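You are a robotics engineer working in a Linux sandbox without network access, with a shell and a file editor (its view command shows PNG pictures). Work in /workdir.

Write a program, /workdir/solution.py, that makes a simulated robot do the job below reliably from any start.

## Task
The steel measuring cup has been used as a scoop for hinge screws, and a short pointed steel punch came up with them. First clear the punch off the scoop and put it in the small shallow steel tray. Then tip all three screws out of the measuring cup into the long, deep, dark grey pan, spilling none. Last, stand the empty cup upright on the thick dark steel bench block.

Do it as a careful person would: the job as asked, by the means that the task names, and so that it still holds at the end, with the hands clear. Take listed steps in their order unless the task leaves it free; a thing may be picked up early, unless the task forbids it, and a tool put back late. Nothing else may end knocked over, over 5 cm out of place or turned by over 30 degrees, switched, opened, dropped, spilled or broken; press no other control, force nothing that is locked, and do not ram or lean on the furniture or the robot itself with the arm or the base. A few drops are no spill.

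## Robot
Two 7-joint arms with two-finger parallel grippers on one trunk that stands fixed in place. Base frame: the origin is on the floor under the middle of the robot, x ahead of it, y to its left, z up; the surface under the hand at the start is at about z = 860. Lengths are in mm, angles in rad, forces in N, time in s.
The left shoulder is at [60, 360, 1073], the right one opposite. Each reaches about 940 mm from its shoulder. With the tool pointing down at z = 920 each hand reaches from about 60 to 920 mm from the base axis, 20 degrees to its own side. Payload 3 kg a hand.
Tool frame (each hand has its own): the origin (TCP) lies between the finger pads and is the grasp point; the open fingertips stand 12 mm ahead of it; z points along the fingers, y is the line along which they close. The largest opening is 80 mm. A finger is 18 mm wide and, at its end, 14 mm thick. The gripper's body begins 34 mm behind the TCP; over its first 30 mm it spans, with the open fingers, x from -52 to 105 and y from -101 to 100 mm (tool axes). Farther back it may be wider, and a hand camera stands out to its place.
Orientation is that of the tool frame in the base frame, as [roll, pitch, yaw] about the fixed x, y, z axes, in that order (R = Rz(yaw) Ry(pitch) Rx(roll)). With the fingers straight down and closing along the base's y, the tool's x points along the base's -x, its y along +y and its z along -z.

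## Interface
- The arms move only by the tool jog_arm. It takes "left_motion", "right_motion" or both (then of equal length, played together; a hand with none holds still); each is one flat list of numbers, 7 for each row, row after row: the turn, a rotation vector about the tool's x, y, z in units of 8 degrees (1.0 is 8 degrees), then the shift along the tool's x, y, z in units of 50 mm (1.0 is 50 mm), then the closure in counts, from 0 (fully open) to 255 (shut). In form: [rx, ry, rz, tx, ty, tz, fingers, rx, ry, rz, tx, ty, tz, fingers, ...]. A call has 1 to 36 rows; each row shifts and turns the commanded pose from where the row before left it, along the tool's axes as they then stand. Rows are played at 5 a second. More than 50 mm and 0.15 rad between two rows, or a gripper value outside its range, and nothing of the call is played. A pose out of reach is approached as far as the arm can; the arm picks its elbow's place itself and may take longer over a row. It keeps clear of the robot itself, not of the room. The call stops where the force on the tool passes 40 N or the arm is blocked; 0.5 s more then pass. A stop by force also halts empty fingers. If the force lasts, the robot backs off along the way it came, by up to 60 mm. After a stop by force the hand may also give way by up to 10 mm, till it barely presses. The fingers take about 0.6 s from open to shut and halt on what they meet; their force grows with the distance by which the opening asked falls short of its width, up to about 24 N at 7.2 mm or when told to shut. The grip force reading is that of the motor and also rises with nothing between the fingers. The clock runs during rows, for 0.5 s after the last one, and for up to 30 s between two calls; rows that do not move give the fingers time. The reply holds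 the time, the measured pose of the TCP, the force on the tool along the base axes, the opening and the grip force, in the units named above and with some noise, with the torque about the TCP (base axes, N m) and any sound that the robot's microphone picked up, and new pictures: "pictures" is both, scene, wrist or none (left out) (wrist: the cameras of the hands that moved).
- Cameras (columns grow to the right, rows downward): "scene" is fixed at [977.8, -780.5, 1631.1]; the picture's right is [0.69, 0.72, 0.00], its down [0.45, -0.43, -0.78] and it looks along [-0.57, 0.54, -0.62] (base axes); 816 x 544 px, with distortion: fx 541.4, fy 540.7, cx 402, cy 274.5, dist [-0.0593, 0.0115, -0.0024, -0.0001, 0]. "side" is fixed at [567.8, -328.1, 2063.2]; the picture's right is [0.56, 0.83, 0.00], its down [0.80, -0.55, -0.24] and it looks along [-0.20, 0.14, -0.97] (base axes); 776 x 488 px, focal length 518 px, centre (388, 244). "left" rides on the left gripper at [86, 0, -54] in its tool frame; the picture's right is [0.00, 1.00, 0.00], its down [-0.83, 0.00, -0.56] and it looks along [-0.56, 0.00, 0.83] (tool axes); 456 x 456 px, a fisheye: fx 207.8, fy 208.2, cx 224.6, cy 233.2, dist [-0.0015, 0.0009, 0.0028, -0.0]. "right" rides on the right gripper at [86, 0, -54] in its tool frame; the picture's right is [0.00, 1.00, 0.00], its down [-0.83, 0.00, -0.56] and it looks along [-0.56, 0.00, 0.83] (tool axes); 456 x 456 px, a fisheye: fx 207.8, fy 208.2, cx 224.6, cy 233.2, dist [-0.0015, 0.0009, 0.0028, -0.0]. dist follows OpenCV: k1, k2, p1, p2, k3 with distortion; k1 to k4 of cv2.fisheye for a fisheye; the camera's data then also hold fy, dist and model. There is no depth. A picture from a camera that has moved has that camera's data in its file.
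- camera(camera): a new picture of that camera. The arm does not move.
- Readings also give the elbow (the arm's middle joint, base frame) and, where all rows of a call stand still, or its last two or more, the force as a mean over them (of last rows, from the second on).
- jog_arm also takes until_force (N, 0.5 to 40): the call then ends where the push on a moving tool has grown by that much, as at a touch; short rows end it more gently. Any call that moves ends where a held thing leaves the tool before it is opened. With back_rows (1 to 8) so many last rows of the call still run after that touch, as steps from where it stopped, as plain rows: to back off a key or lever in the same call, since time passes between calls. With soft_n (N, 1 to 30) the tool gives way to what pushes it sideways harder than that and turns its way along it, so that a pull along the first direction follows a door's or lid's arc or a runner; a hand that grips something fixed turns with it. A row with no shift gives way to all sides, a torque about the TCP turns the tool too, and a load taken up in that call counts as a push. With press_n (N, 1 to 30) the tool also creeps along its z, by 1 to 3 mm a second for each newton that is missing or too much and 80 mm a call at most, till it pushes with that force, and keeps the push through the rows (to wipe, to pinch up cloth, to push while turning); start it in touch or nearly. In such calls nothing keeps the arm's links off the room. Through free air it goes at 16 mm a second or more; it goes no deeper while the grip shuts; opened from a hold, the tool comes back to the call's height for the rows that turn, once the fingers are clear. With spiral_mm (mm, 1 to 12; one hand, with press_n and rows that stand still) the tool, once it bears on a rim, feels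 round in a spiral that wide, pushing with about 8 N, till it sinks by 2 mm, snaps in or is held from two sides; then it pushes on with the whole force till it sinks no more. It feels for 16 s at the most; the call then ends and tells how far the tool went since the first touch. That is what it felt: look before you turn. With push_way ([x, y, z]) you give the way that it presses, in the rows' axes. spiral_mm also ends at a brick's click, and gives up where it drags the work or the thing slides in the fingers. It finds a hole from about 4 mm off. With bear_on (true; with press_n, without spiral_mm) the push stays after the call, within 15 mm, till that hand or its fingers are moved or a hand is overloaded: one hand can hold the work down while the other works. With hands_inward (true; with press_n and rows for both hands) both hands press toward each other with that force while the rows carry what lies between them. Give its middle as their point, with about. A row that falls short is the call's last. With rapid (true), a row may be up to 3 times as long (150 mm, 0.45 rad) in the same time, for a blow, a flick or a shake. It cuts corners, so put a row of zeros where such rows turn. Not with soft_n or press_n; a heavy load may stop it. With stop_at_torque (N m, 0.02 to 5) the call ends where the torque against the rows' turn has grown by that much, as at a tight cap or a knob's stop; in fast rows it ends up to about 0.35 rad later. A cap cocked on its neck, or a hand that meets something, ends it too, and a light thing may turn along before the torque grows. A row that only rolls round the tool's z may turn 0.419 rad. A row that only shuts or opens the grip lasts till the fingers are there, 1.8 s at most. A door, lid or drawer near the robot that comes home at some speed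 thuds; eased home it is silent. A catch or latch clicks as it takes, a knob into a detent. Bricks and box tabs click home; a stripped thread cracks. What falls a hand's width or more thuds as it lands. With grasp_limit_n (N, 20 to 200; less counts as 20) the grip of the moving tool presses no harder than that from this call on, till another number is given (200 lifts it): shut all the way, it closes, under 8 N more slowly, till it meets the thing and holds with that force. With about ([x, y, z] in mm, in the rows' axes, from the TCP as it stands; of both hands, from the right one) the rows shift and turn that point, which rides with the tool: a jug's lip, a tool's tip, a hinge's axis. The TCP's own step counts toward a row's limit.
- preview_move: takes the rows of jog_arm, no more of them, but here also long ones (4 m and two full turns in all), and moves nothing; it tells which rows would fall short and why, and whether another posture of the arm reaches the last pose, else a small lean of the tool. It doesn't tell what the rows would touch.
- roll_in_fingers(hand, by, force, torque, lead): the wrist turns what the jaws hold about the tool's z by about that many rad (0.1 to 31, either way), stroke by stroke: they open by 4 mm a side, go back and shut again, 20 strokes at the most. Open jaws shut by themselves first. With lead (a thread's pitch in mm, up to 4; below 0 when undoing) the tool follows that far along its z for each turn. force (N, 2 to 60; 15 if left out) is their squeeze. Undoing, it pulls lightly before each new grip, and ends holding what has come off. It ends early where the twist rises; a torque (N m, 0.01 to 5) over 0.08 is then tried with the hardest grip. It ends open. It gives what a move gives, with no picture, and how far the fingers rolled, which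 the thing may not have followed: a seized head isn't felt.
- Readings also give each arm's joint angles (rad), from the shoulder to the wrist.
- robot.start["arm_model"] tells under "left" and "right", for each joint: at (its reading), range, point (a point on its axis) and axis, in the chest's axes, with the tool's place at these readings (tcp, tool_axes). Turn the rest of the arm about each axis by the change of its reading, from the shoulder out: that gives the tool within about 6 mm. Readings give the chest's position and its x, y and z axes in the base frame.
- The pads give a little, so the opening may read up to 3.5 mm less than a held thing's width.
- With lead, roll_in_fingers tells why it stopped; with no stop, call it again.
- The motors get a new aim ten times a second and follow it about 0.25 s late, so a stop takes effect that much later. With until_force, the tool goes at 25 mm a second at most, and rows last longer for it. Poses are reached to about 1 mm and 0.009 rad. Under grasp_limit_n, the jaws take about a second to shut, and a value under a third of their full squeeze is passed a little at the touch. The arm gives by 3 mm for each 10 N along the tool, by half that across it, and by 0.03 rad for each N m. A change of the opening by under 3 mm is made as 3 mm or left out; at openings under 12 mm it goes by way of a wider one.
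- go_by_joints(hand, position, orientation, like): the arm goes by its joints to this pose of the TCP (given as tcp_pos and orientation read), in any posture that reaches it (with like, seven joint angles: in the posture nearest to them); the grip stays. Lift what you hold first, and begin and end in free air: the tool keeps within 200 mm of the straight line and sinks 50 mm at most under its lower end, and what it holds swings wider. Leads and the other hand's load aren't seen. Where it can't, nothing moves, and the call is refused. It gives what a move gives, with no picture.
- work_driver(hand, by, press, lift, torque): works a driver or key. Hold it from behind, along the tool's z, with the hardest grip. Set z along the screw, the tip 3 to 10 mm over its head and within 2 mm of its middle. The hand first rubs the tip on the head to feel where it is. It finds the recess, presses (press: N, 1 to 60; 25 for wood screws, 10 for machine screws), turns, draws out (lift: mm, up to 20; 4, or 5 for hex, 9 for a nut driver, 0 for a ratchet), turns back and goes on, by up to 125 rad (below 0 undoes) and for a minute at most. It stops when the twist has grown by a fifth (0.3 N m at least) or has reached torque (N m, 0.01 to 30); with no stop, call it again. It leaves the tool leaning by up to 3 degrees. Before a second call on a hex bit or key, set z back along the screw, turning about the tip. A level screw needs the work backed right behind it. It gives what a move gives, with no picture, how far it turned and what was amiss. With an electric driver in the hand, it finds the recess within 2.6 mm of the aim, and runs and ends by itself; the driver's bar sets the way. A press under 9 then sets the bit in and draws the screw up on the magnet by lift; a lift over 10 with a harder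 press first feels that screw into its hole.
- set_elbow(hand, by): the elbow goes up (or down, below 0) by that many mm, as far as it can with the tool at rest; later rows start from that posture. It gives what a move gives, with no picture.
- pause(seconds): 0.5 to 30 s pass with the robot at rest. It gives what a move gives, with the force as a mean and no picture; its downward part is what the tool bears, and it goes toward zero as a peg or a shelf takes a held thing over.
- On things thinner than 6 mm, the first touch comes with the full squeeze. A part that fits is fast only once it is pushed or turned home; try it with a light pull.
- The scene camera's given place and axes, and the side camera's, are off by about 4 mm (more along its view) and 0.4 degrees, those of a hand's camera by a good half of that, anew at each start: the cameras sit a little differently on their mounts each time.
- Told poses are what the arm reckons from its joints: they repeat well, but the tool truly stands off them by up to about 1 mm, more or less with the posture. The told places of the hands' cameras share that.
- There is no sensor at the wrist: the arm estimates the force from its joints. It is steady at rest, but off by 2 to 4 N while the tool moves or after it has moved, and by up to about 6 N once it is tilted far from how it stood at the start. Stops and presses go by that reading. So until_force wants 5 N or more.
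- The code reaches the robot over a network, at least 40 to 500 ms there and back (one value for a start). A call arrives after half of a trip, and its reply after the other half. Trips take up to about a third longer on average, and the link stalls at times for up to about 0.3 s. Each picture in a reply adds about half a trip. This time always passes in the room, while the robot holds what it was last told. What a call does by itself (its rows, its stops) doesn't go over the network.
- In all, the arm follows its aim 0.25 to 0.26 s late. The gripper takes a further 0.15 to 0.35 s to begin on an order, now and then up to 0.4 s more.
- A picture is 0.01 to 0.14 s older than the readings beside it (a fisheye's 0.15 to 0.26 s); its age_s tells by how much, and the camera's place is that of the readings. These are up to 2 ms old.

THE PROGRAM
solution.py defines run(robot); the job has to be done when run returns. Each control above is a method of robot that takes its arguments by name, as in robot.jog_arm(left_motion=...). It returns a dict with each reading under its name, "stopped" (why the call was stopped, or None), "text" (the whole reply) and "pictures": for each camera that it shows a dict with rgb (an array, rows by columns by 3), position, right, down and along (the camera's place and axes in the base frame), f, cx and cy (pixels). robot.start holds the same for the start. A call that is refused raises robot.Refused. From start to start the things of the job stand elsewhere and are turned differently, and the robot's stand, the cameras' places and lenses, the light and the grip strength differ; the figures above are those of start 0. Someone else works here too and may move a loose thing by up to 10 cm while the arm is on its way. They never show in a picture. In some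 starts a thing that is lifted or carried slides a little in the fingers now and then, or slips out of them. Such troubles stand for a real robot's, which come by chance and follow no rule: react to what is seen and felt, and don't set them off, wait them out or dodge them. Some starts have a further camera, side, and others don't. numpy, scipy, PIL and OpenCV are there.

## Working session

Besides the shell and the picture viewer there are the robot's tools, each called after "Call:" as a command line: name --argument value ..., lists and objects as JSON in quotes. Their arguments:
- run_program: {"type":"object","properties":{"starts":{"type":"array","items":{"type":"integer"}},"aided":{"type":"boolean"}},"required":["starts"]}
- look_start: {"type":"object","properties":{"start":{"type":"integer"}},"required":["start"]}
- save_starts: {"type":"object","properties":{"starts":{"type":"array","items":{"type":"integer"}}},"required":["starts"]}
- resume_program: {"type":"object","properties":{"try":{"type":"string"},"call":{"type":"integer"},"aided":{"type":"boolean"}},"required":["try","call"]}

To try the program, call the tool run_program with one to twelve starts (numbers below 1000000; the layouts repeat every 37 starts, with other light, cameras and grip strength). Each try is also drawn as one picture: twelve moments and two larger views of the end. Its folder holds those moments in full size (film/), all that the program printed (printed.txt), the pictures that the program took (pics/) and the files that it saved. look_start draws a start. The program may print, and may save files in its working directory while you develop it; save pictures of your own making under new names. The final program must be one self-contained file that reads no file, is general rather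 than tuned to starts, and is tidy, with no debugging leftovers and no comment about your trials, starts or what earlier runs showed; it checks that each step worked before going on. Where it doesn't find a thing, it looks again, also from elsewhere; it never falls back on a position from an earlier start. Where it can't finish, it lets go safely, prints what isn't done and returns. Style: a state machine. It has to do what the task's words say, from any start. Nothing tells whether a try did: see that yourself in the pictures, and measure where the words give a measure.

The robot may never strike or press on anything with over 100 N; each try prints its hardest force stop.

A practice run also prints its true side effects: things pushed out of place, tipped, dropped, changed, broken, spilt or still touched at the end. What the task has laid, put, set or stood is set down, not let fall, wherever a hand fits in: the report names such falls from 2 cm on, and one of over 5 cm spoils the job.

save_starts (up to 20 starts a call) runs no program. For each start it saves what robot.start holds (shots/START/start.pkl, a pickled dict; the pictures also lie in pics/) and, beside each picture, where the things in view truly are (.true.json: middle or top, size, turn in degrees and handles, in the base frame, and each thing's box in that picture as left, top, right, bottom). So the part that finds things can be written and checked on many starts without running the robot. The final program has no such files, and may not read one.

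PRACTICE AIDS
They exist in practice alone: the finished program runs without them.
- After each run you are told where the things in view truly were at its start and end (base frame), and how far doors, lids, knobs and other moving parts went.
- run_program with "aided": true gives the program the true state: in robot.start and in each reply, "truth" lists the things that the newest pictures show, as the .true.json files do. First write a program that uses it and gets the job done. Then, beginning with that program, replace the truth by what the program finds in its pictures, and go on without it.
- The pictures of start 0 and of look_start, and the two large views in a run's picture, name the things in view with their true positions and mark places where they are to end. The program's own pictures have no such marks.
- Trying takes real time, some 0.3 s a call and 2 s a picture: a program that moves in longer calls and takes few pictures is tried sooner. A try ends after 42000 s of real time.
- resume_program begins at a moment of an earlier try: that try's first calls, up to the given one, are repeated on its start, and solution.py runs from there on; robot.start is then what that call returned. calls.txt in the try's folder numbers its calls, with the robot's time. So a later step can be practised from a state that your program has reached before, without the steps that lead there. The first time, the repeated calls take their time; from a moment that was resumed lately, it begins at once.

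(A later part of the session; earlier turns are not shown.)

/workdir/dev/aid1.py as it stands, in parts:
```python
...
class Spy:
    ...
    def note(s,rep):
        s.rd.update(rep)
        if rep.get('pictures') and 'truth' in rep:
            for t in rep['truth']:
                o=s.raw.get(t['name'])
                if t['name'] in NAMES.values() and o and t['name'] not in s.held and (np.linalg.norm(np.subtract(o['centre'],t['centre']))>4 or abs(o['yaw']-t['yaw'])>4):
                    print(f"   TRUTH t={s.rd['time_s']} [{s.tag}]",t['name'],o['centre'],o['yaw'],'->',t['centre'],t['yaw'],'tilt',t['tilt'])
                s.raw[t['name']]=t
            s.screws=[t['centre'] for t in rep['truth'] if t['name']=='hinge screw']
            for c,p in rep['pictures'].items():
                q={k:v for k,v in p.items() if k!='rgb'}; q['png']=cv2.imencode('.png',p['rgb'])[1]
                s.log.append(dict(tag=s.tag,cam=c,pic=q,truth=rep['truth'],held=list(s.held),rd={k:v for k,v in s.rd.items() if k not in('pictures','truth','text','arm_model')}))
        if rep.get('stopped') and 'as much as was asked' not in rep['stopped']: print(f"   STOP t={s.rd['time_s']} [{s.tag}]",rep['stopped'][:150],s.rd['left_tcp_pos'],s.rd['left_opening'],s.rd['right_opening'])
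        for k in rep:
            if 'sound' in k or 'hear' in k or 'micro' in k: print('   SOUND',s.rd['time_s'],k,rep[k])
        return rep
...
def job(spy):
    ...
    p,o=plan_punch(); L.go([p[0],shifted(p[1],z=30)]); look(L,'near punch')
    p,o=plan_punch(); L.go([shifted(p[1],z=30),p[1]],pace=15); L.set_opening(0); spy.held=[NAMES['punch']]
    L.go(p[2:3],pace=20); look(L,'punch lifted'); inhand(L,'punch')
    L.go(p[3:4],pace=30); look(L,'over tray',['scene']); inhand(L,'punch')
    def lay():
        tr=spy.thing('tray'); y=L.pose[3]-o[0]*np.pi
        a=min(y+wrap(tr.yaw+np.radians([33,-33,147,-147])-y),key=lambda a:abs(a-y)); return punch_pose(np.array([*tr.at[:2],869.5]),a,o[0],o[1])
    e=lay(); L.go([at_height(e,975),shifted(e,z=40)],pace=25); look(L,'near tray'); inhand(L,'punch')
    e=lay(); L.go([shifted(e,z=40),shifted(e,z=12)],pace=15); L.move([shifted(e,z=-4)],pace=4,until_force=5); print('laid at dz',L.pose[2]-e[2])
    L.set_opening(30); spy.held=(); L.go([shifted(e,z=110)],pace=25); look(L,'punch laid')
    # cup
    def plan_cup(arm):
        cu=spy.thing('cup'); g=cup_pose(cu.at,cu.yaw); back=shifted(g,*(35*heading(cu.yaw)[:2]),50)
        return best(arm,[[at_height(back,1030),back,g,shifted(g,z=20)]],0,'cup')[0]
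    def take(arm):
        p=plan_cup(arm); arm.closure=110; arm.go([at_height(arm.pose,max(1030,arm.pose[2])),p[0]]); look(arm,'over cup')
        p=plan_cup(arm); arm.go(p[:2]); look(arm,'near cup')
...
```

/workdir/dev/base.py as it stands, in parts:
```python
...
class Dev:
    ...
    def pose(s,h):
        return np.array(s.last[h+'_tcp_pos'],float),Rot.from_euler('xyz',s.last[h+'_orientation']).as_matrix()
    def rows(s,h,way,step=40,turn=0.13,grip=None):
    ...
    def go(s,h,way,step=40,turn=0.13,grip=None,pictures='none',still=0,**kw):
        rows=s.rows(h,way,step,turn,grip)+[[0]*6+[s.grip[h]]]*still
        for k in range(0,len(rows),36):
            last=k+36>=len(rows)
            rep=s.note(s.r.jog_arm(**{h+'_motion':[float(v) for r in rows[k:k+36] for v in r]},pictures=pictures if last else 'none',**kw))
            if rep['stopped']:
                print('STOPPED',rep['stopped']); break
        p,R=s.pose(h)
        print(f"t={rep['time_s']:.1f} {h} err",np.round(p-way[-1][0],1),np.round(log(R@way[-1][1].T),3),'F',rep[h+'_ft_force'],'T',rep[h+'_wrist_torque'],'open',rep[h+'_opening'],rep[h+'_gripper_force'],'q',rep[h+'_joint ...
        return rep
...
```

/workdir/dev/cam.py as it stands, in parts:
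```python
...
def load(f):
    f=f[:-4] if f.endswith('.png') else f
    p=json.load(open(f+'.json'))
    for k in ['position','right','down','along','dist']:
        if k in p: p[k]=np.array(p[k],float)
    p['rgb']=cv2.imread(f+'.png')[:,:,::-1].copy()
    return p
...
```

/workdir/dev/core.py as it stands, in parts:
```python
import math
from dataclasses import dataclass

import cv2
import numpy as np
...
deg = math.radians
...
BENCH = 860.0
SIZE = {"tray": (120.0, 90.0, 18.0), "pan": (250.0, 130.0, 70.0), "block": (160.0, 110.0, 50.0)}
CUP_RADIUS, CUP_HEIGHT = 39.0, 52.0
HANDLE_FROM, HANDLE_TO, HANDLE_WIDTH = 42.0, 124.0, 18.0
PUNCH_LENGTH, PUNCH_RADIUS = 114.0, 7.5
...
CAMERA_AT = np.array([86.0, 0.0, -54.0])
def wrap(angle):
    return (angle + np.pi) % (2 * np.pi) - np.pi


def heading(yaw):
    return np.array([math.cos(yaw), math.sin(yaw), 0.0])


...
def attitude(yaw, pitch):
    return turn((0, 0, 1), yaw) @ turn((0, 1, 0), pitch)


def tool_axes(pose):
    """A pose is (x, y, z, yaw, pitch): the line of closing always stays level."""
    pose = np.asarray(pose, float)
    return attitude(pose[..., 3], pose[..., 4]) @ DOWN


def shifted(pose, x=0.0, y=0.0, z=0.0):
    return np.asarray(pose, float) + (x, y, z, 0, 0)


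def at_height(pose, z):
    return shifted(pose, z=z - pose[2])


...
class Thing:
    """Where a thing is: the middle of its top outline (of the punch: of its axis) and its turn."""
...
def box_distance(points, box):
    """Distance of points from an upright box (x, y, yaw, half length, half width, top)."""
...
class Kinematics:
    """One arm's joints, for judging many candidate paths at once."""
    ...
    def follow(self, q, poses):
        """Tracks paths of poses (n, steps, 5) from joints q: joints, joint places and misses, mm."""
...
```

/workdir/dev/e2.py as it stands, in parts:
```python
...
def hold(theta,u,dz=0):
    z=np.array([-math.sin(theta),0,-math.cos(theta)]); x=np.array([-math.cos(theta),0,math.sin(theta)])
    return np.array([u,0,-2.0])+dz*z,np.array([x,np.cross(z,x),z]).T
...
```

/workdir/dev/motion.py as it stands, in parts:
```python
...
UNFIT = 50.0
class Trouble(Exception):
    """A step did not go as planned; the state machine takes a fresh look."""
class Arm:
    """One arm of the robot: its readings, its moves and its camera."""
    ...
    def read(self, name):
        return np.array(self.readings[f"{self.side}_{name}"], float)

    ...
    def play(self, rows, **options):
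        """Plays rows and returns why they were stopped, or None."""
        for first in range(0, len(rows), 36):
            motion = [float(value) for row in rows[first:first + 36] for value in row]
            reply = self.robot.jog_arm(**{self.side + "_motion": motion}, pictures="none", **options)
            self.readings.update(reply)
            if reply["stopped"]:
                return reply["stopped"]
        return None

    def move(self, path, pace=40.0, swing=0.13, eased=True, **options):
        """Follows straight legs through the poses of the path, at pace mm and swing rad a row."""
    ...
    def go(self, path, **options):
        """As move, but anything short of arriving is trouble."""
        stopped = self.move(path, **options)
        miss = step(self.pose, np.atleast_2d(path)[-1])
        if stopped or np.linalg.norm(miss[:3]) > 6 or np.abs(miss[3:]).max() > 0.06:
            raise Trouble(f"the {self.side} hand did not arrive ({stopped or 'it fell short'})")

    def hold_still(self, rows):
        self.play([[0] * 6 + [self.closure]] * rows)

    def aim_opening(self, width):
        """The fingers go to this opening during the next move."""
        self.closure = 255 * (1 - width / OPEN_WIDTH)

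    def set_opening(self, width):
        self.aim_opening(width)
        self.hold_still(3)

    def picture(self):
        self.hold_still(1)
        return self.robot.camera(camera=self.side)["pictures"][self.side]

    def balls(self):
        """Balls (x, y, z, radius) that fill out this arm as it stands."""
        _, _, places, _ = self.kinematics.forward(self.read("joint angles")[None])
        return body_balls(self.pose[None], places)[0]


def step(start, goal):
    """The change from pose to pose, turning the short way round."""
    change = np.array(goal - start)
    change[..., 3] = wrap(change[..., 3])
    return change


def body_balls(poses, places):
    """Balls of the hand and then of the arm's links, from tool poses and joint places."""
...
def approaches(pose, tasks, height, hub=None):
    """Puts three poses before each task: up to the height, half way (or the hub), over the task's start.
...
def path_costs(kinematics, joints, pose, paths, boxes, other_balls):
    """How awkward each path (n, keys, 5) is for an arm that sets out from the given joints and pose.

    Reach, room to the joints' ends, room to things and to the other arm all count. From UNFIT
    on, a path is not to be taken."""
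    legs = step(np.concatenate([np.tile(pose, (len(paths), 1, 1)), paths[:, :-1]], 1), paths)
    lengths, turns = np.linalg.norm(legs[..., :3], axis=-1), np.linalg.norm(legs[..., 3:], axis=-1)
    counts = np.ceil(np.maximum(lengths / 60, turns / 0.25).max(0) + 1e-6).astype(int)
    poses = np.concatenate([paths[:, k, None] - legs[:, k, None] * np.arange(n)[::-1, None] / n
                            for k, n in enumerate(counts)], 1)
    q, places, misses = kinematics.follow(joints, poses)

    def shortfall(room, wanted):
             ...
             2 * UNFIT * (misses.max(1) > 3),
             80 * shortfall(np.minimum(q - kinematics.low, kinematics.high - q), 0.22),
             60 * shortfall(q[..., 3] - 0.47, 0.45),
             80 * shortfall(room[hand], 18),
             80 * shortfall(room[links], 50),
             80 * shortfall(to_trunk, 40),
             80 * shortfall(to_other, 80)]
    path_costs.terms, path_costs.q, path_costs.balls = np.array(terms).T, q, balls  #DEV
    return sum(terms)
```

```bash
cd /workdir && df -h . | tail -1 && du -sh runs/007_start2 && cat > dev/job.py <<'EOF'


TRAVEL_HEIGHT = 1030.0
CARRY_HEIGHT = {"punch": BENCH + 108, "cup": BENCH + 150}
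RESTING_HEIGHT = {"punch": PUNCH_RADIUS, "cup": CUP_HEIGHT}
REST = {"left": (380, 330, 1280, 0, 0), "right": (300, -640, 1250, -0.8, 0)}
# The punch is longer than the tray is wide inside, so it lies along a diagonal.
DIAGONALS = np.radians([35, -35, 145, -145])
# How far the cup is tipped, degrees, and how high its lip then is over the pan's rim.
TIPPING = [(0, 80), (45, 55), (70, 35), (90, 20), (105, 20), (120, 20)]
ALL_YAWS = np.radians(np.arange(0, 360, 15))


class OutOfReach(Trouble):
    """The working arm has no fit way to do a step."""


class Lost(Trouble):
    """A thing is not to be seen where it was."""


@dataclass
class Hold:
    """How a thing sits in the hand while it is level: the TCP's offset from it along the hand's
    heading, the hand's pitch, and the hand's yaw less its own."""
    name: str
    grip: np.ndarray
    lean: float
    twist: float = 0.0

    def pose(self, at, yaw, tip=0.0):
        yaw = yaw + self.twist
        return np.array([*(at + attitude(yaw, -tip) @ self.grip), yaw, self.lean - tip])

    def thing(self, pose):
        return Thing(pose[:3] - attitude(pose[3], pose[4] - self.lean) @ self.grip, pose[3] - self.twist)

    def carried(self, at, yaw):
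        return self.pose(np.array([at[0], at[1], CARRY_HEIGHT[self.name]]), yaw)

    def setting_down(self, at, yaw):
        """Poses over, near and on a point of a surface."""
        down = self.pose(at + (0, 0, RESTING_HEIGHT[self.name]), yaw)
        return [self.carried(at, yaw), shifted(down, z=30), down]


CUP_HOLD = Hold("cup", np.array([70.0, 0.0, -2.0]), deg(45))
# The punch is pinched at its balance point; the hand leans back from its point, either way round.
PUNCH_HOLDS = [Hold("punch", np.array([-12 * way, 0, 6.5 + 3 * math.sin(lean)]), -way * lean, twist)
               for way, twist in ((1, 0.0), (-1, np.pi)) for lean in np.radians([0, 15, 30, 40])]


def looking_down_on(point, height, yaw):
    """The pose that puts the hand's camera at a height straight above a point."""
    pose = np.array([point[0], point[1], height, yaw, deg(25)])
    return shifted(pose, *-tool_axes(pose) @ CAMERA_AT)


class State(Enum):
    SURVEY = auto()
    TAKE_PUNCH = auto()
    LAY_PUNCH = auto()
    TAKE_CUP = auto()
    TIP_CUP = auto()
    STAND_CUP = auto()
    SET_ASIDE = auto()
    CHANGE_ARMS = auto()
    FINISH = auto()
    END = auto()


class Job:
    """The state machine: each state is a method that returns the next state."""

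    def __init__(self, robot):
        self.robot = robot
        readings = dict(robot.start)
        self.arm, self.idle_arm = Arm(robot, "left", readings), Arm(robot, "right", readings)
        self.things = {}
        self.hold = None
        self.to_do = ["put the punch in the tray", "tip the screws into the pan", "stand the cup on the block"]
        self.troubles = 0

    def run(self):
        state = State.SURVEY
        while state is not State.END:
            note(state.name)  #DEV
            try:
                state = getattr(self, state.name.lower())()
            except (Trouble, self.robot.Refused) as trouble:
                print(f"{state.name}: {trouble}")
                state = self.after_trouble(state, trouble)
        print("Not done: " + "; ".join(self.to_do) if self.to_do else "The job is done.")

    def next_step(self):
        take, use = {3: (State.TAKE_PUNCH, State.LAY_PUNCH), 2: (State.TAKE_CUP, State.TIP_CUP),
                     1: (State.TAKE_CUP, State.STAND_CUP), 0: (State.FINISH, State.FINISH)}[len(self.to_do)]
        return use if self.hold else take

    def after_trouble(self, state, trouble):
        self.troubles += 1
        if state is State.FINISH:
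            return State.END
        if self.hold and not self.arm.gripping:
            self.things[self.hold.name] = self.hold.thing(self.arm.pose)
            self.hold = None
            self.arm.hold_still(5)
        if self.troubles > 8:
            return State.FINISH
        if isinstance(trouble, OutOfReach):
            return State.SET_ASIDE if self.hold else State.CHANGE_ARMS
        return State.SURVEY if isinstance(trouble, Lost) or state is State.SURVEY else self.next_step()

    # Planning

    def plan(self, tasks, height, bias=0.0, arm=None):
        """The least awkward of the tasks: its number and the way to its start."""
        arm = arm or self.arm
        other = self.idle_arm if arm is self.arm else self.arm
        tasks = np.array(tasks, float)
        boxes = [(*thing.at[:2], thing.yaw, SIZE[name][0] / 2, SIZE[name][1] / 2, thing.at[2])
                 for name, thing in self.things.items() if name in SIZE]
        far_side = max([thing.at[0] for thing in self.things.values()], default=np.inf) + 50
        choices = []
        for hub in (None, (450, 120 * arm.sign, max(height, TRAVEL_HEIGHT))):
            paths = approaches(arm.pose, tasks, height, hub)
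            costs, overhang = path_costs(arm.kinematics, arm.read("joint angles"), arm.pose, paths, boxes, other.balls())
            ranks = costs + np.resize(bias, len(paths)) + 0.2 * np.clip(overhang - far_side, 0, 100)
            best = np.argmin(ranks + 1000 * (costs >= UNFIT))
            choices.append((costs[best] >= UNFIT, ranks[best], len(choices), best % len(tasks), paths[best, :4]))
            note_plan(arm, hub, costs, ranks, best, paths)  #DEV
            if costs[best] < UNFIT / 4:
                break
        unfit, _, _, number, way = min(choices)
        if unfit:
            raise OutOfReach(f"the {arm.side} arm has no way there")
        return number, way

    def travel(self, poses, arm=None):
        """Takes an empty hand to the handiest of the poses."""
        arm = arm or self.arm
        arm.go(self.plan(np.array(poses, float)[:, None], TRAVEL_HEIGHT, arm=arm)[1])

    def home_in(self, name, make_tasks, looks, bias=0.0):
        """Goes along the first poses of the handiest task on a thing, looking at it from each, and
        plans anew if it is not where it was. Returns the task's number and its poses."""
        for _ in range(4):
            height = self.hold.carried((0, 0), 0)[2] if self.hold else TRAVEL_HEIGHT
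            number, way = self.plan(make_tasks(), height, bias)
            for k in range(looks):
                self.arm.go(make_tasks()[number][k] if k else way, pace=25 if self.hold or k else 40)
                if not self.look_again(name, k):
                    break
            else:
                return number, make_tasks()[number]
        raise Trouble(f"the {name} is somewhere else at every look")

    # Looking

    def fixed_views(self):
        return [View(self.robot.camera(camera=name)["pictures"][name])
                for name in ("scene", "side") if name in self.robot.start["pictures"]]

    def look_again(self, name, k=0):
        """Brings the places of things up to date; true if the named one is about where it was."""
        note(f"look {name} {k}", self)  #DEV
        views = [View(self.arm.picture())]
        if self.hold and k == 0 and EXTRA:  #DEV
            self.fixed_views(), self.idle_arm.picture()  #DEV
        before = self.things[name]
        for other, thing in self.things.items():
            if not self.hold or other != self.hold.name:
                self.things[other] = find(other, views, thing) or thing
        now = self.things[name]
        if now is before:
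            raise Lost(f"the {name} is not to be seen")
        return np.linalg.norm(now.at - before.at) < 12 and abs(wrap(now.yaw - before.yaw)) < deg(10)

    # Handling

    def pinch(self, hold, poses, width):
        self.arm.go(poses, pace=15)
        self.arm.set_opening(0)
        self.hold = hold
        if abs(self.arm.read("opening") - width) > 4:
            self.let_go()
            raise Trouble(f"the fingers did not close on the {hold.name} properly")
        thing = hold.thing(self.arm.pose)
        self.arm.go(shifted(self.arm.pose, z=15), pace=10)
        self.arm.go(hold.carried(thing.at, thing.yaw), pace=20)
        note(f"lifted {hold.name}", self), self.arm.picture()  #DEV
        if not self.arm.gripping:
            raise Trouble(f"the {hold.name} slipped out")

    def set_down(self, task):
        _, near, down = task
        self.arm.go([near, shifted(down, z=10)], pace=12)
        self.arm.move(shifted(down, z=-8), pace=3, eased=False, until_force=5)
        note(f"down dz={self.arm.pose[2] - down[2]:.1f}", self, True)  #DEV
        self.let_go()

    def let_go(self):
        self.things[self.hold.name] = self.hold.thing(self.arm.pose)
        self.arm.set_opening(30 if self.hold.name == "punch" else 45)
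        self.hold = None
        self.arm.go(shifted(self.arm.pose, z=40), pace=20)

    # States

    def survey(self):
        views = [View(picture) for picture in self.robot.start["pictures"].values()]
        right, left = sorted((self.arm, self.idle_arm), key=lambda arm: arm.sign)
        for arm, ys in ((right, (-200, -480)), (left, (260, 0))):
            for y in ys:
                self.travel([looking_down_on((470, y), 1330, 0)], arm)
                views.append(View(arm.picture()))
            if arm is right:
                self.travel([REST["right"]], arm)
        for name in ("pan", "block", "tray", "cup", "punch"):
            self.things[name] = find(name, views)
        return self.next_step()

    def take_punch(self):
        self.arm.aim_opening(32)
        self.home_in("punch", lambda: [[looking_down_on(self.things["punch"].at, 1100, yaw)] for yaw in ALL_YAWS[::2]], 1)
        ways = [(hold, diagonal) for hold in PUNCH_HOLDS for diagonal in DIAGONALS]

        def tasks():
            punch = self.things["punch"]
            return [[shifted(hold.pose(punch.at, punch.yaw), z=40), hold.pose(punch.at, punch.yaw),
                     hold.carried(punch.at, punch.yaw), *self.laying(hold, diagonal)] for hold, diagonal in ways]

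        number, task = self.home_in("punch", tasks, 1, [4 * abs(hold.lean) + hold.twist for hold, _ in ways])
        self.pinch(ways[number][0], task[:2], 2 * PUNCH_RADIUS)
        return State.LAY_PUNCH

    def laying(self, hold, diagonal):
        tray = self.things["tray"]
        yaw = tray.yaw + diagonal
        return hold.setting_down(np.array([*tray.at[:2], BENCH + 2]) + 2 * heading(yaw), yaw)

    def lay_punch(self):
        _, task = self.home_in("tray", lambda: [self.laying(self.hold, diagonal) for diagonal in DIAGONALS], 2)
        self.set_down(task)
        self.arm.go(shifted(self.arm.pose, z=70))
        self.look_again("tray", 2)
        self.to_do.pop(0)
        return State.TAKE_CUP

    def take_cup(self):
        def tasks():
            cup = self.things["cup"]
            grasp = CUP_HOLD.pose(cup.at, cup.yaw)
            near = shifted(grasp, *30 * heading(cup.yaw)[:2], 45)
            return [[at_height(near, TRAVEL_HEIGHT), near, grasp]]

        self.arm.aim_opening(45)
        _, task = self.home_in("cup", tasks, 2)
        self.pinch(CUP_HOLD, task[1:], HANDLE_WIDTH)
        return self.next_step()

    def tip_cup(self):
        def tasks():
            pan = self.things["pan"]
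            return [[self.hold.pose(pan.at + (0, 0, lift) + attitude(yaw, -deg(tip)) @ (CUP_RADIUS, 0, 0), yaw, deg(tip))
                     for tip, lift in TIPPING] for yaw in ALL_YAWS]

        _, task = self.home_in("pan", tasks, 1, 3 * np.sin(ALL_YAWS - self.things["pan"].yaw) ** 2)
        self.arm.go(task[:4], swing=0.1, eased=False)
        self.arm.go(task[4:], swing=0.04, eased=False)
        self.arm.hold_still(3)
        self.arm.go(task[-2:0:-1], eased=False)
        note("tipped back", self), self.arm.picture()  #DEV
        self.arm.go(task[0])
        note("upright", self), self.arm.picture()  #DEV
        self.to_do.pop(0)
        return State.STAND_CUP

    def stand_cup(self):
        _, task = self.home_in("block", lambda: [self.hold.setting_down(self.things["block"].at, yaw) for yaw in ALL_YAWS], 2)
        self.set_down(task)
        self.arm.go(shifted(self.arm.pose, z=60))
        self.look_again("cup", 2)
        self.to_do.pop(0)
        return State.FINISH

    def set_aside(self):
        pan, block = self.things["pan"], self.things["block"]
        spot = np.array([block.at[0] + 10, (pan.at[1] + block.at[1]) / 2 - 20, BENCH])
        tasks = [self.hold.setting_down(spot, yaw) for yaw in np.radians([165, 180, 195])]
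        number, way = self.plan(tasks, self.hold.carried((0, 0), 0)[2])
        self.arm.go(way, pace=25)
        self.set_down(tasks[number])
        return State.CHANGE_ARMS

    def change_arms(self):
        self.travel([REST[self.arm.side]])
        self.arm, self.idle_arm = self.idle_arm, self.arm
        return self.next_step()

    def finish(self):
        self.arm.go(at_height(self.arm.pose, 1100))
        self.travel([looking_down_on(self.things["pan"].at, 1110, yaw) for yaw in ALL_YAWS])
        self.look_again("pan", 3)
        self.travel([REST[self.arm.side]])
        return State.END
EOF
python - <<'EOF'
import re
s=open('/workdir/dev/motion.py').read()
s=s.replace("    return sum(terms)\n","    overhang = np.where(centres[..., 2] < BENCH + 320, centres[..., 0] + radii, 0).max((1, 2))\n    return sum(terms), overhang\n")
s=s.replace("on, a path is not to be taken.\"\"\"","on, a path is not to be taken. Also returns how far ahead the arm gets while it is low.\"\"\"")
open('/workdir/dev/motion.py','w').write(s)
s=open('/workdir/dev/core.py').read()
s=s.replace("from dataclasses import dataclass\n","from dataclasses import dataclass\nfrom enum import Enum, auto\n")
open('/workdir/dev/core.py','w').write(s)
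EOF
cat > dev/spy.py <<'EOF'


import pickle, time
np.set_printoptions(suppress=True,precision=1,linewidth=200)
NAMES={'tray':'screw tray','pan':'degreasing pan','block':'steel bench block','cup':'measuring cup','punch':'centre punch'}
EXTRA=True
def true_thing(n,truth):
    for t in truth or []:
        if t['name']==NAMES[n]:
            c=np.array(t['centre'],float); y=deg(t['yaw'])
            if n=='cup': return Thing(c-42.5*heading(y)+[0,0,26],y)
            if n=='punch': return Thing(c,y+np.pi/2)
            return Thing(np.array([c[0],c[1],t['foot_top_z'][1]]),y)
class Spy:
    def __init__(s,robot):
        s.r=robot; s.start=robot.start; s.Refused=robot.Refused; s.raw={}; s.log=[]; s.rd=dict(robot.start); s.tag='start'; s.job=None; s.f=open('dev.txt','w'); s.wasHeld=set(); s.note(robot.start)
    def say(s,*a): print(f"{s.rd['time_s']:6.1f}",*a,file=s.f,flush=True)
    def note(s,rep):
        s.rd.update(rep); hold=s.job and s.job.hold
        if hold: s.wasHeld.add(NAMES[hold.name])
        if rep.get('pictures'):
            for t in rep.get('truth',[]):
                o=s.raw.get(t['name'])
                if hold and t['name']==NAMES[hold.name]:
                    a=s.job.arm; th=true_thing(hold.name,[t]); e=hold.thing(a.pose)
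                    s.say(f"   inhand [{s.tag}]",hold.name,attitude(a.pose[3],0).T@(th.at-e.at),'tilt',t['tilt'],'dyaw',round(float(np.degrees(wrap(th.yaw-e.yaw)))),'open',a.read('opening'),a.read('gripper_force'))
                elif t['name'] in s.wasHeld:
                    s.wasHeld.discard(t['name']); s.say(f"   LEFT [{s.tag}]",t['name'],t['centre'],t['yaw'],'tilt',t['tilt'])
                elif t['name'] in NAMES.values() and o and (np.linalg.norm(np.subtract(o['centre'],t['centre']))>3 or abs(o['yaw']-t['yaw'])>3):
                    s.say(f"   MOVED [{s.tag}]",t['name'],o['centre'],o['yaw'],'->',t['centre'],t['yaw'],'tilt',t['tilt'])
                s.raw[t['name']]=t
            for c,p in rep['pictures'].items():
                p['truth']=rep.get('truth')
                q={k:v for k,v in p.items() if k!='rgb'}; q['png']=cv2.imencode('.png',p['rgb'])[1]
                s.log.append(dict(tag=s.tag,cam=c,pic=q,truth=rep.get('truth'),hold=hold and dict(vars(hold)),arm=s.job and s.job.arm.side,things=s.job and {k:v and dict(vars(v)) for k,v in s.job.things.items()},
                    rd={k:v for k,v in s.rd.items() if k not in('pictures','truth','text','arm_model')}))
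        if rep.get('stopped') and 'as much as was asked' not in rep['stopped']:
            a=s.job.arm; s.say(f"   STOP [{s.tag}]",rep['stopped'][:120],a.pose[:3],a.read('opening'))
        if rep.get('heard'): s.say('   heard',rep['heard'])
        return rep
    def __getattr__(s,n): return lambda **k:s.note(getattr(s.r,n)(**k))
def note(tag,job=None,loud=False):
    SPY.tag=tag
    if job is None or loud: SPY.say(tag)
def note_plan(arm,hub,costs,ranks,best,paths):
    if costs[best]>6: SPY.say('   plan',arm.side,'hub' if hub else '','cost',costs[best].round(1),'rank',ranks[best].round(1),path_costs.terms[best].round(),np.degrees(paths[best,[0,1,2,-1],3]).round(),np.degrees(paths[best,-1,4]).round())
def run(robot):
    global SPY
    SPY=Spy(robot); SPY.job=Job(SPY)
    try: SPY.job.run()
    finally: pickle.dump(SPY.log,open('log.pkl','wb'))
EOF
cat > dev/eyes_true.py <<'EOF'


class View:
    def __init__(s,p): s.truth=p.get('truth')
def find(name,views,near=None):
    for v in views[::-1]:
        t=true_thing(name,v.truth)
        if t:
            if near and name in SIZE and abs(wrap(t.yaw-near.yaw))>np.pi/2: t.yaw+=np.pi
            return t
EOF
cat > dev/mock.py <<'EOF'
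"kinematic mock: python dev/mock.py ids..."
import sys,os,glob,json,io,contextlib
os.chdir('/workdir'); exec(''.join(open(f'dev/{n}.py').read() for n in ['core','motion','eyes_true','job','spy']))
class Mock:
    class Refused(Exception): pass
    def __init__(s,i,move=None):
        s.start=pickle.load(open(f'/workdir/shots/{i}/start.pkl','rb')); s.th={}
        for f in glob.glob(f'/workdir/shots/{i}/pics/*.true.json'):
            for t in json.load(open(f))['things']:
                if t['name'] in NAMES.values(): s.th[t['name']]=t
        c=true_thing('cup',s.th.values()).at; s.obst={'locker':(c[0]+378+100,c[1]-195,0,100,180,1135),'door':(c[0]-165,c[1]+455,0,265,10,2000)}; s.room={k:(999,'') for k in s.obst}
        s.start['truth']=list(s.th.values()); s.rd={k:v for k,v in s.start.items() if k not in('pictures','truth')}
        for p in s.start['pictures'].values(): p['rgb']=p['rgb'][:2,:2]
        s.k={a:Kinematics(s.start,a) for a in('left','right')}; s.marg=9
    def camera(s,camera):
        h=SPY.job.hold
        return dict(pictures={camera:dict(rgb=np.zeros((2,2,3),np.uint8))},truth=[dict(t) for t in s.th.values()])
    def jog_arm(s,left_motion=None,right_motion=None,**o):
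        side='left' if left_motion else 'right'; a=Arm(s,side,s.rd); p,R=a.frame; P=[]; h=SPY.job.hold
        for r in np.reshape(left_motion or right_motion,(-1,7)):
            assert np.linalg.norm(r[3:6])<=1 and np.linalg.norm(r[:3])*deg(8)<=.15
            p=p+R@r[3:6]*50; R=R@Rotation.from_rotvec(r[:3]*deg(8)).as_matrix(); s.rd[side+'_tcp_pos']=p; s.rd[side+'_orientation']=Rotation.from_matrix(R).as_euler('xyz'); P.append(a.pose); s.rd['time_s']+=.2
        if 'until_force' in o: s.rd[side+'_tcp_pos']=p+[0,0,8]
        q,pl,m=s.k[side].follow(a.read('joint angles'),np.array(P)[None]); s.rd[side+'_joint angles']=q[0,-1]; s.rd['time_s']+=.8
        if m.max()>4: print('  MISS',SPY.tag,m.max().round())
        b=body_balls(np.array(P),pl[0])
        for k,box in s.obst.items(): s.room[k]=min(s.room[k],(round((box_distance(b[...,:3],box)-b[...,3]).min()),SPY.tag))
        s.rd[side+'_opening']=16 if r[6]==255 else 80*(1-r[6]/255)
        if h and side==SPY.job.arm.side:
            t=h.thing(a.pose); s.th[NAMES[h.name]].update(centre=t.at+(42.5*heading(t.yaw)-[0,0,26] if h.name=='cup' else 0),yaw=np.degrees(t.yaw)-90*(h.name=='punch'))
        return dict(s.rd,stopped=None)
os.chdir('/tmp')
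for i in map(int,sys.argv[1:]):
    m=Mock(i); t0=time.time(); out=io.StringIO()
    with contextlib.redirect_stdout(out): run(m)
    print(i,out.getvalue().replace('\n',' | '),m.room,'t',round(m.rd['time_s']),'cpu',round(time.time()-t0))
    print(''.join(l for l in open('dev.txt') if 'plan' in l),end='')
EOF
python dev/mock.py 0 3 15 24
```

```text
/dev/vda        252G  1.7G   80G   3% /
27M	runs/007_start2
0 The job is done. |  {'locker': (54, 'LAY_PUNCH'), 'door': (91, 'FINISH')} t 124 cpu 1
 115.2    plan left  cost 44.2 rank 44.2 [ 2.  0. 43.  0.  0.  0.  0.  0.] [120. 240.   0.   0.] 0.0
 115.2    plan left hub cost 8.6 rank 8.6 [2. 0. 7. 0. 0. 0. 0. 0.] [120. 240.   0.   0.] 0.0
3 The job is done. |  {'locker': (112, 'LAY_PUNCH'), 'door': (117, 'TAKE_CUP')} t 130 cpu 2
  21.4    plan left  cost 15.5 rank 21.9 [ 2.  0.  0.  3. 11.  1.  0.  0.] [ -0. 270. 179. 154.] 30.0
  21.4    plan left hub cost 16.8 rank 23.1 [ 2.  0.  0.  2. 11.  2.  0.  0.] [ -0. 270. 179. 154.] 30.0
  36.6    plan left  cost 14.3 rank 15.4 [ 1.  0.  0.  2. 11.  1.  0.  0.] [179. 166. 154. 154.] 30.0
  36.6    plan left hub cost 14.9 rank 16.0 [ 1.  0.  0.  3. 11.  0.  0.  0.] [179. 166. 154. 154.] 30.0
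  54.2    plan left  cost 181.0 rank 181.7 [  1. 100.  80.   0.   0.   0.   0.   0.] [154. 122.  90.  90.] 45.0
15 The job is done. |  {'locker': (12, 'LAY_PUNCH'), 'door': (60, 'FINISH')} t 126 cpu 1
  21.0    plan left  cost 6.4 rank 11.4 [1. 0. 5. 0. 0. 0. 0. 0.] [ 0. -0. -1. 47.] -0.0
  90.2    plan left  cost 10.6 rank 10.6 [1. 0. 0. 0. 0. 0. 9. 0.] [-90. 180.  90.  90.] 45.0
 116.0    plan left  cost 70.0 rank 70.0 [ 2.  0. 68.  0.  0.  0.  0.  0.] [ 90. 225.   0.   0.] 0.0
 116.0    plan left hub cost 12.8 rank 12.8 [ 2.  0. 11.  0.  0.  0.  0.  0.] [ 90. 225.   0.   0.] 0.0
24 TAKE_CUP: the left arm has no way there | CHANGE_ARMS: the left arm has no way there | CHANGE_ARMS: the left arm has no way there | CHANGE_ARMS: the left arm has no way there | CHANGE_ARMS: the left arm has no way there | CHANGE_ARMS: the left arm has no way there | CHANGE_ARMS: the left arm has no way there | CHANGE_ARMS: the left arm has no way there | CHANGE_ARMS: the left arm has no way there |   MISS FINISH 112.0 | FINISH: the left arm has no way there | Not done: tip the screws into the pan; stand the cup on the block |  {'locker': (70, 'FINISH'), 'door': (95, 'look punch 0')} t 51 cpu 1
   0.0    plan right  cost 8.8 rank 8.8 [0. 0. 0. 0. 0. 0. 0. 9.] [-0. -0.  0.  0.] 25.0
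  21.0    plan left  cost 10.9 rank 12.0 [ 1.  0.  0. 10.  0.  0.  0.  0.] [-0. -1. -1. 29.] -15.0
  32.2    plan left  cost 10.5 rank 10.5 [ 1.  0.  0. 10.  0.  0.  0.  0.] [-1. 14. 29. 29.] -15.0
  49.8    plan left  cost 766.9 rank 777.6 [  2. 100.  80.  36.   0. 506.  26.  17.] [ 29. 240.  90.  90.] 45.0
  49.8    plan left hub cost 725.2 rank 729.8 [  2. 100.  80.  36.   0. 507.   0.   0.] [ 29. 240.  90.  90.] 45.0
  49.8    plan left  cost 218.4 rank 226.8 [  2. 100.  80.  36.   0.   0.   0.   0.] [ 29. 194.   0.   0.] 0.0
  49.8    plan left hub cost 619.3 rank 625.5 [  2. 100.  80.  36.   0. 401.   0.   0.] [ 29. 194.   0.   0.] 0.0
  49.8    plan left  cost 218.4 rank 226.8 [  2. 100.  80.  36.   0.   0.   0.   0.] [ 29. 194.   0.   0.] 0.0
  49.8    plan left hub cost 619.3 rank 625.5 [  2. 100.  80.  36.   0. 401.   0.   0.] [ 29. 194.   0.   0.] 0.0
  49.8    plan left  cost 218.4 rank 226.8 [  2. 100.  80.  36.   0.   0.   0.   0.] [ 29. 194.   0.   0.] 0.0
  49.8    plan left hub cost 619.3 rank 625.5 [  2. 100.  80.  36.   0. 401.   0.   0.] [ 29. 194.   0.   0.] 0.0
  49.8    plan left  cost 218.4 rank 226.8 [  2. 100.  80.  36.   0.   0.   0.   0.] [ 29. 194.   0.   0.] 0.0
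  49.8    plan left hub cost 619.3 rank 625.5 [  2. 100.  80.  36.   0. 401.   0.   0.] [ 29. 194.   0.   0.] 0.0
  49.8    plan left  cost 218.4 rank 226.8 [  2. 100.  80.  36.   0.   0.   0.   0.] [ 29. 194.   0.   0.] 0.0
  49.8    plan left hub cost 619.3 rank 625.5 [  2. 100.  80.  36.   0. 401.   0.   0.] [ 29. 194.   0.   0.] 0.0
  49.8    plan left  cost 218.4 rank 226.8 [  2. 100.  80.  36.   0.   0.   0.   0.] [ 29. 194.   0.   0.] 0.0
  49.8    plan left hub cost 619.3 rank 625.5 [  2. 100.  80.  36.   0. 401.   0.   0.] [ 29. 194.   0.   0.] 0.0
  49.8    plan left  cost 218.4 rank 226.8 [  2. 100.  80.  36.   0.   0.   0.   0.] [ 29. 194.   0.   0.] 0.0
  49.8    plan left hub cost 619.3 rank 625.5 [  2. 100.  80.  36.   0. 401.   0.   0.] [ 29. 194.   0.   0.] 0.0
  49.8    plan left  cost 218.4 rank 226.8 [  2. 100.  80.  36.   0.   0.   0.   0.] [ 29. 194.   0.   0.] 0.0
  49.8    plan left hub cost 619.3 rank 625.5 [  2. 100.  80.  36.   0. 401.   0.   0.] [ 29. 194.   0.   0.] 0.0
  51.4    plan left  cost 104.5 rank 104.5 [  1. 100.   0.   3.   0.   0.   0.   0.] [ 29. -60. 210. 210.] 25.0
  51.4    plan left hub cost 100.8 rank 100.8 [  1. 100.   0.   0.   0.   0.   0.   0.] [29. 30. 30. 30.] 25.0
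```

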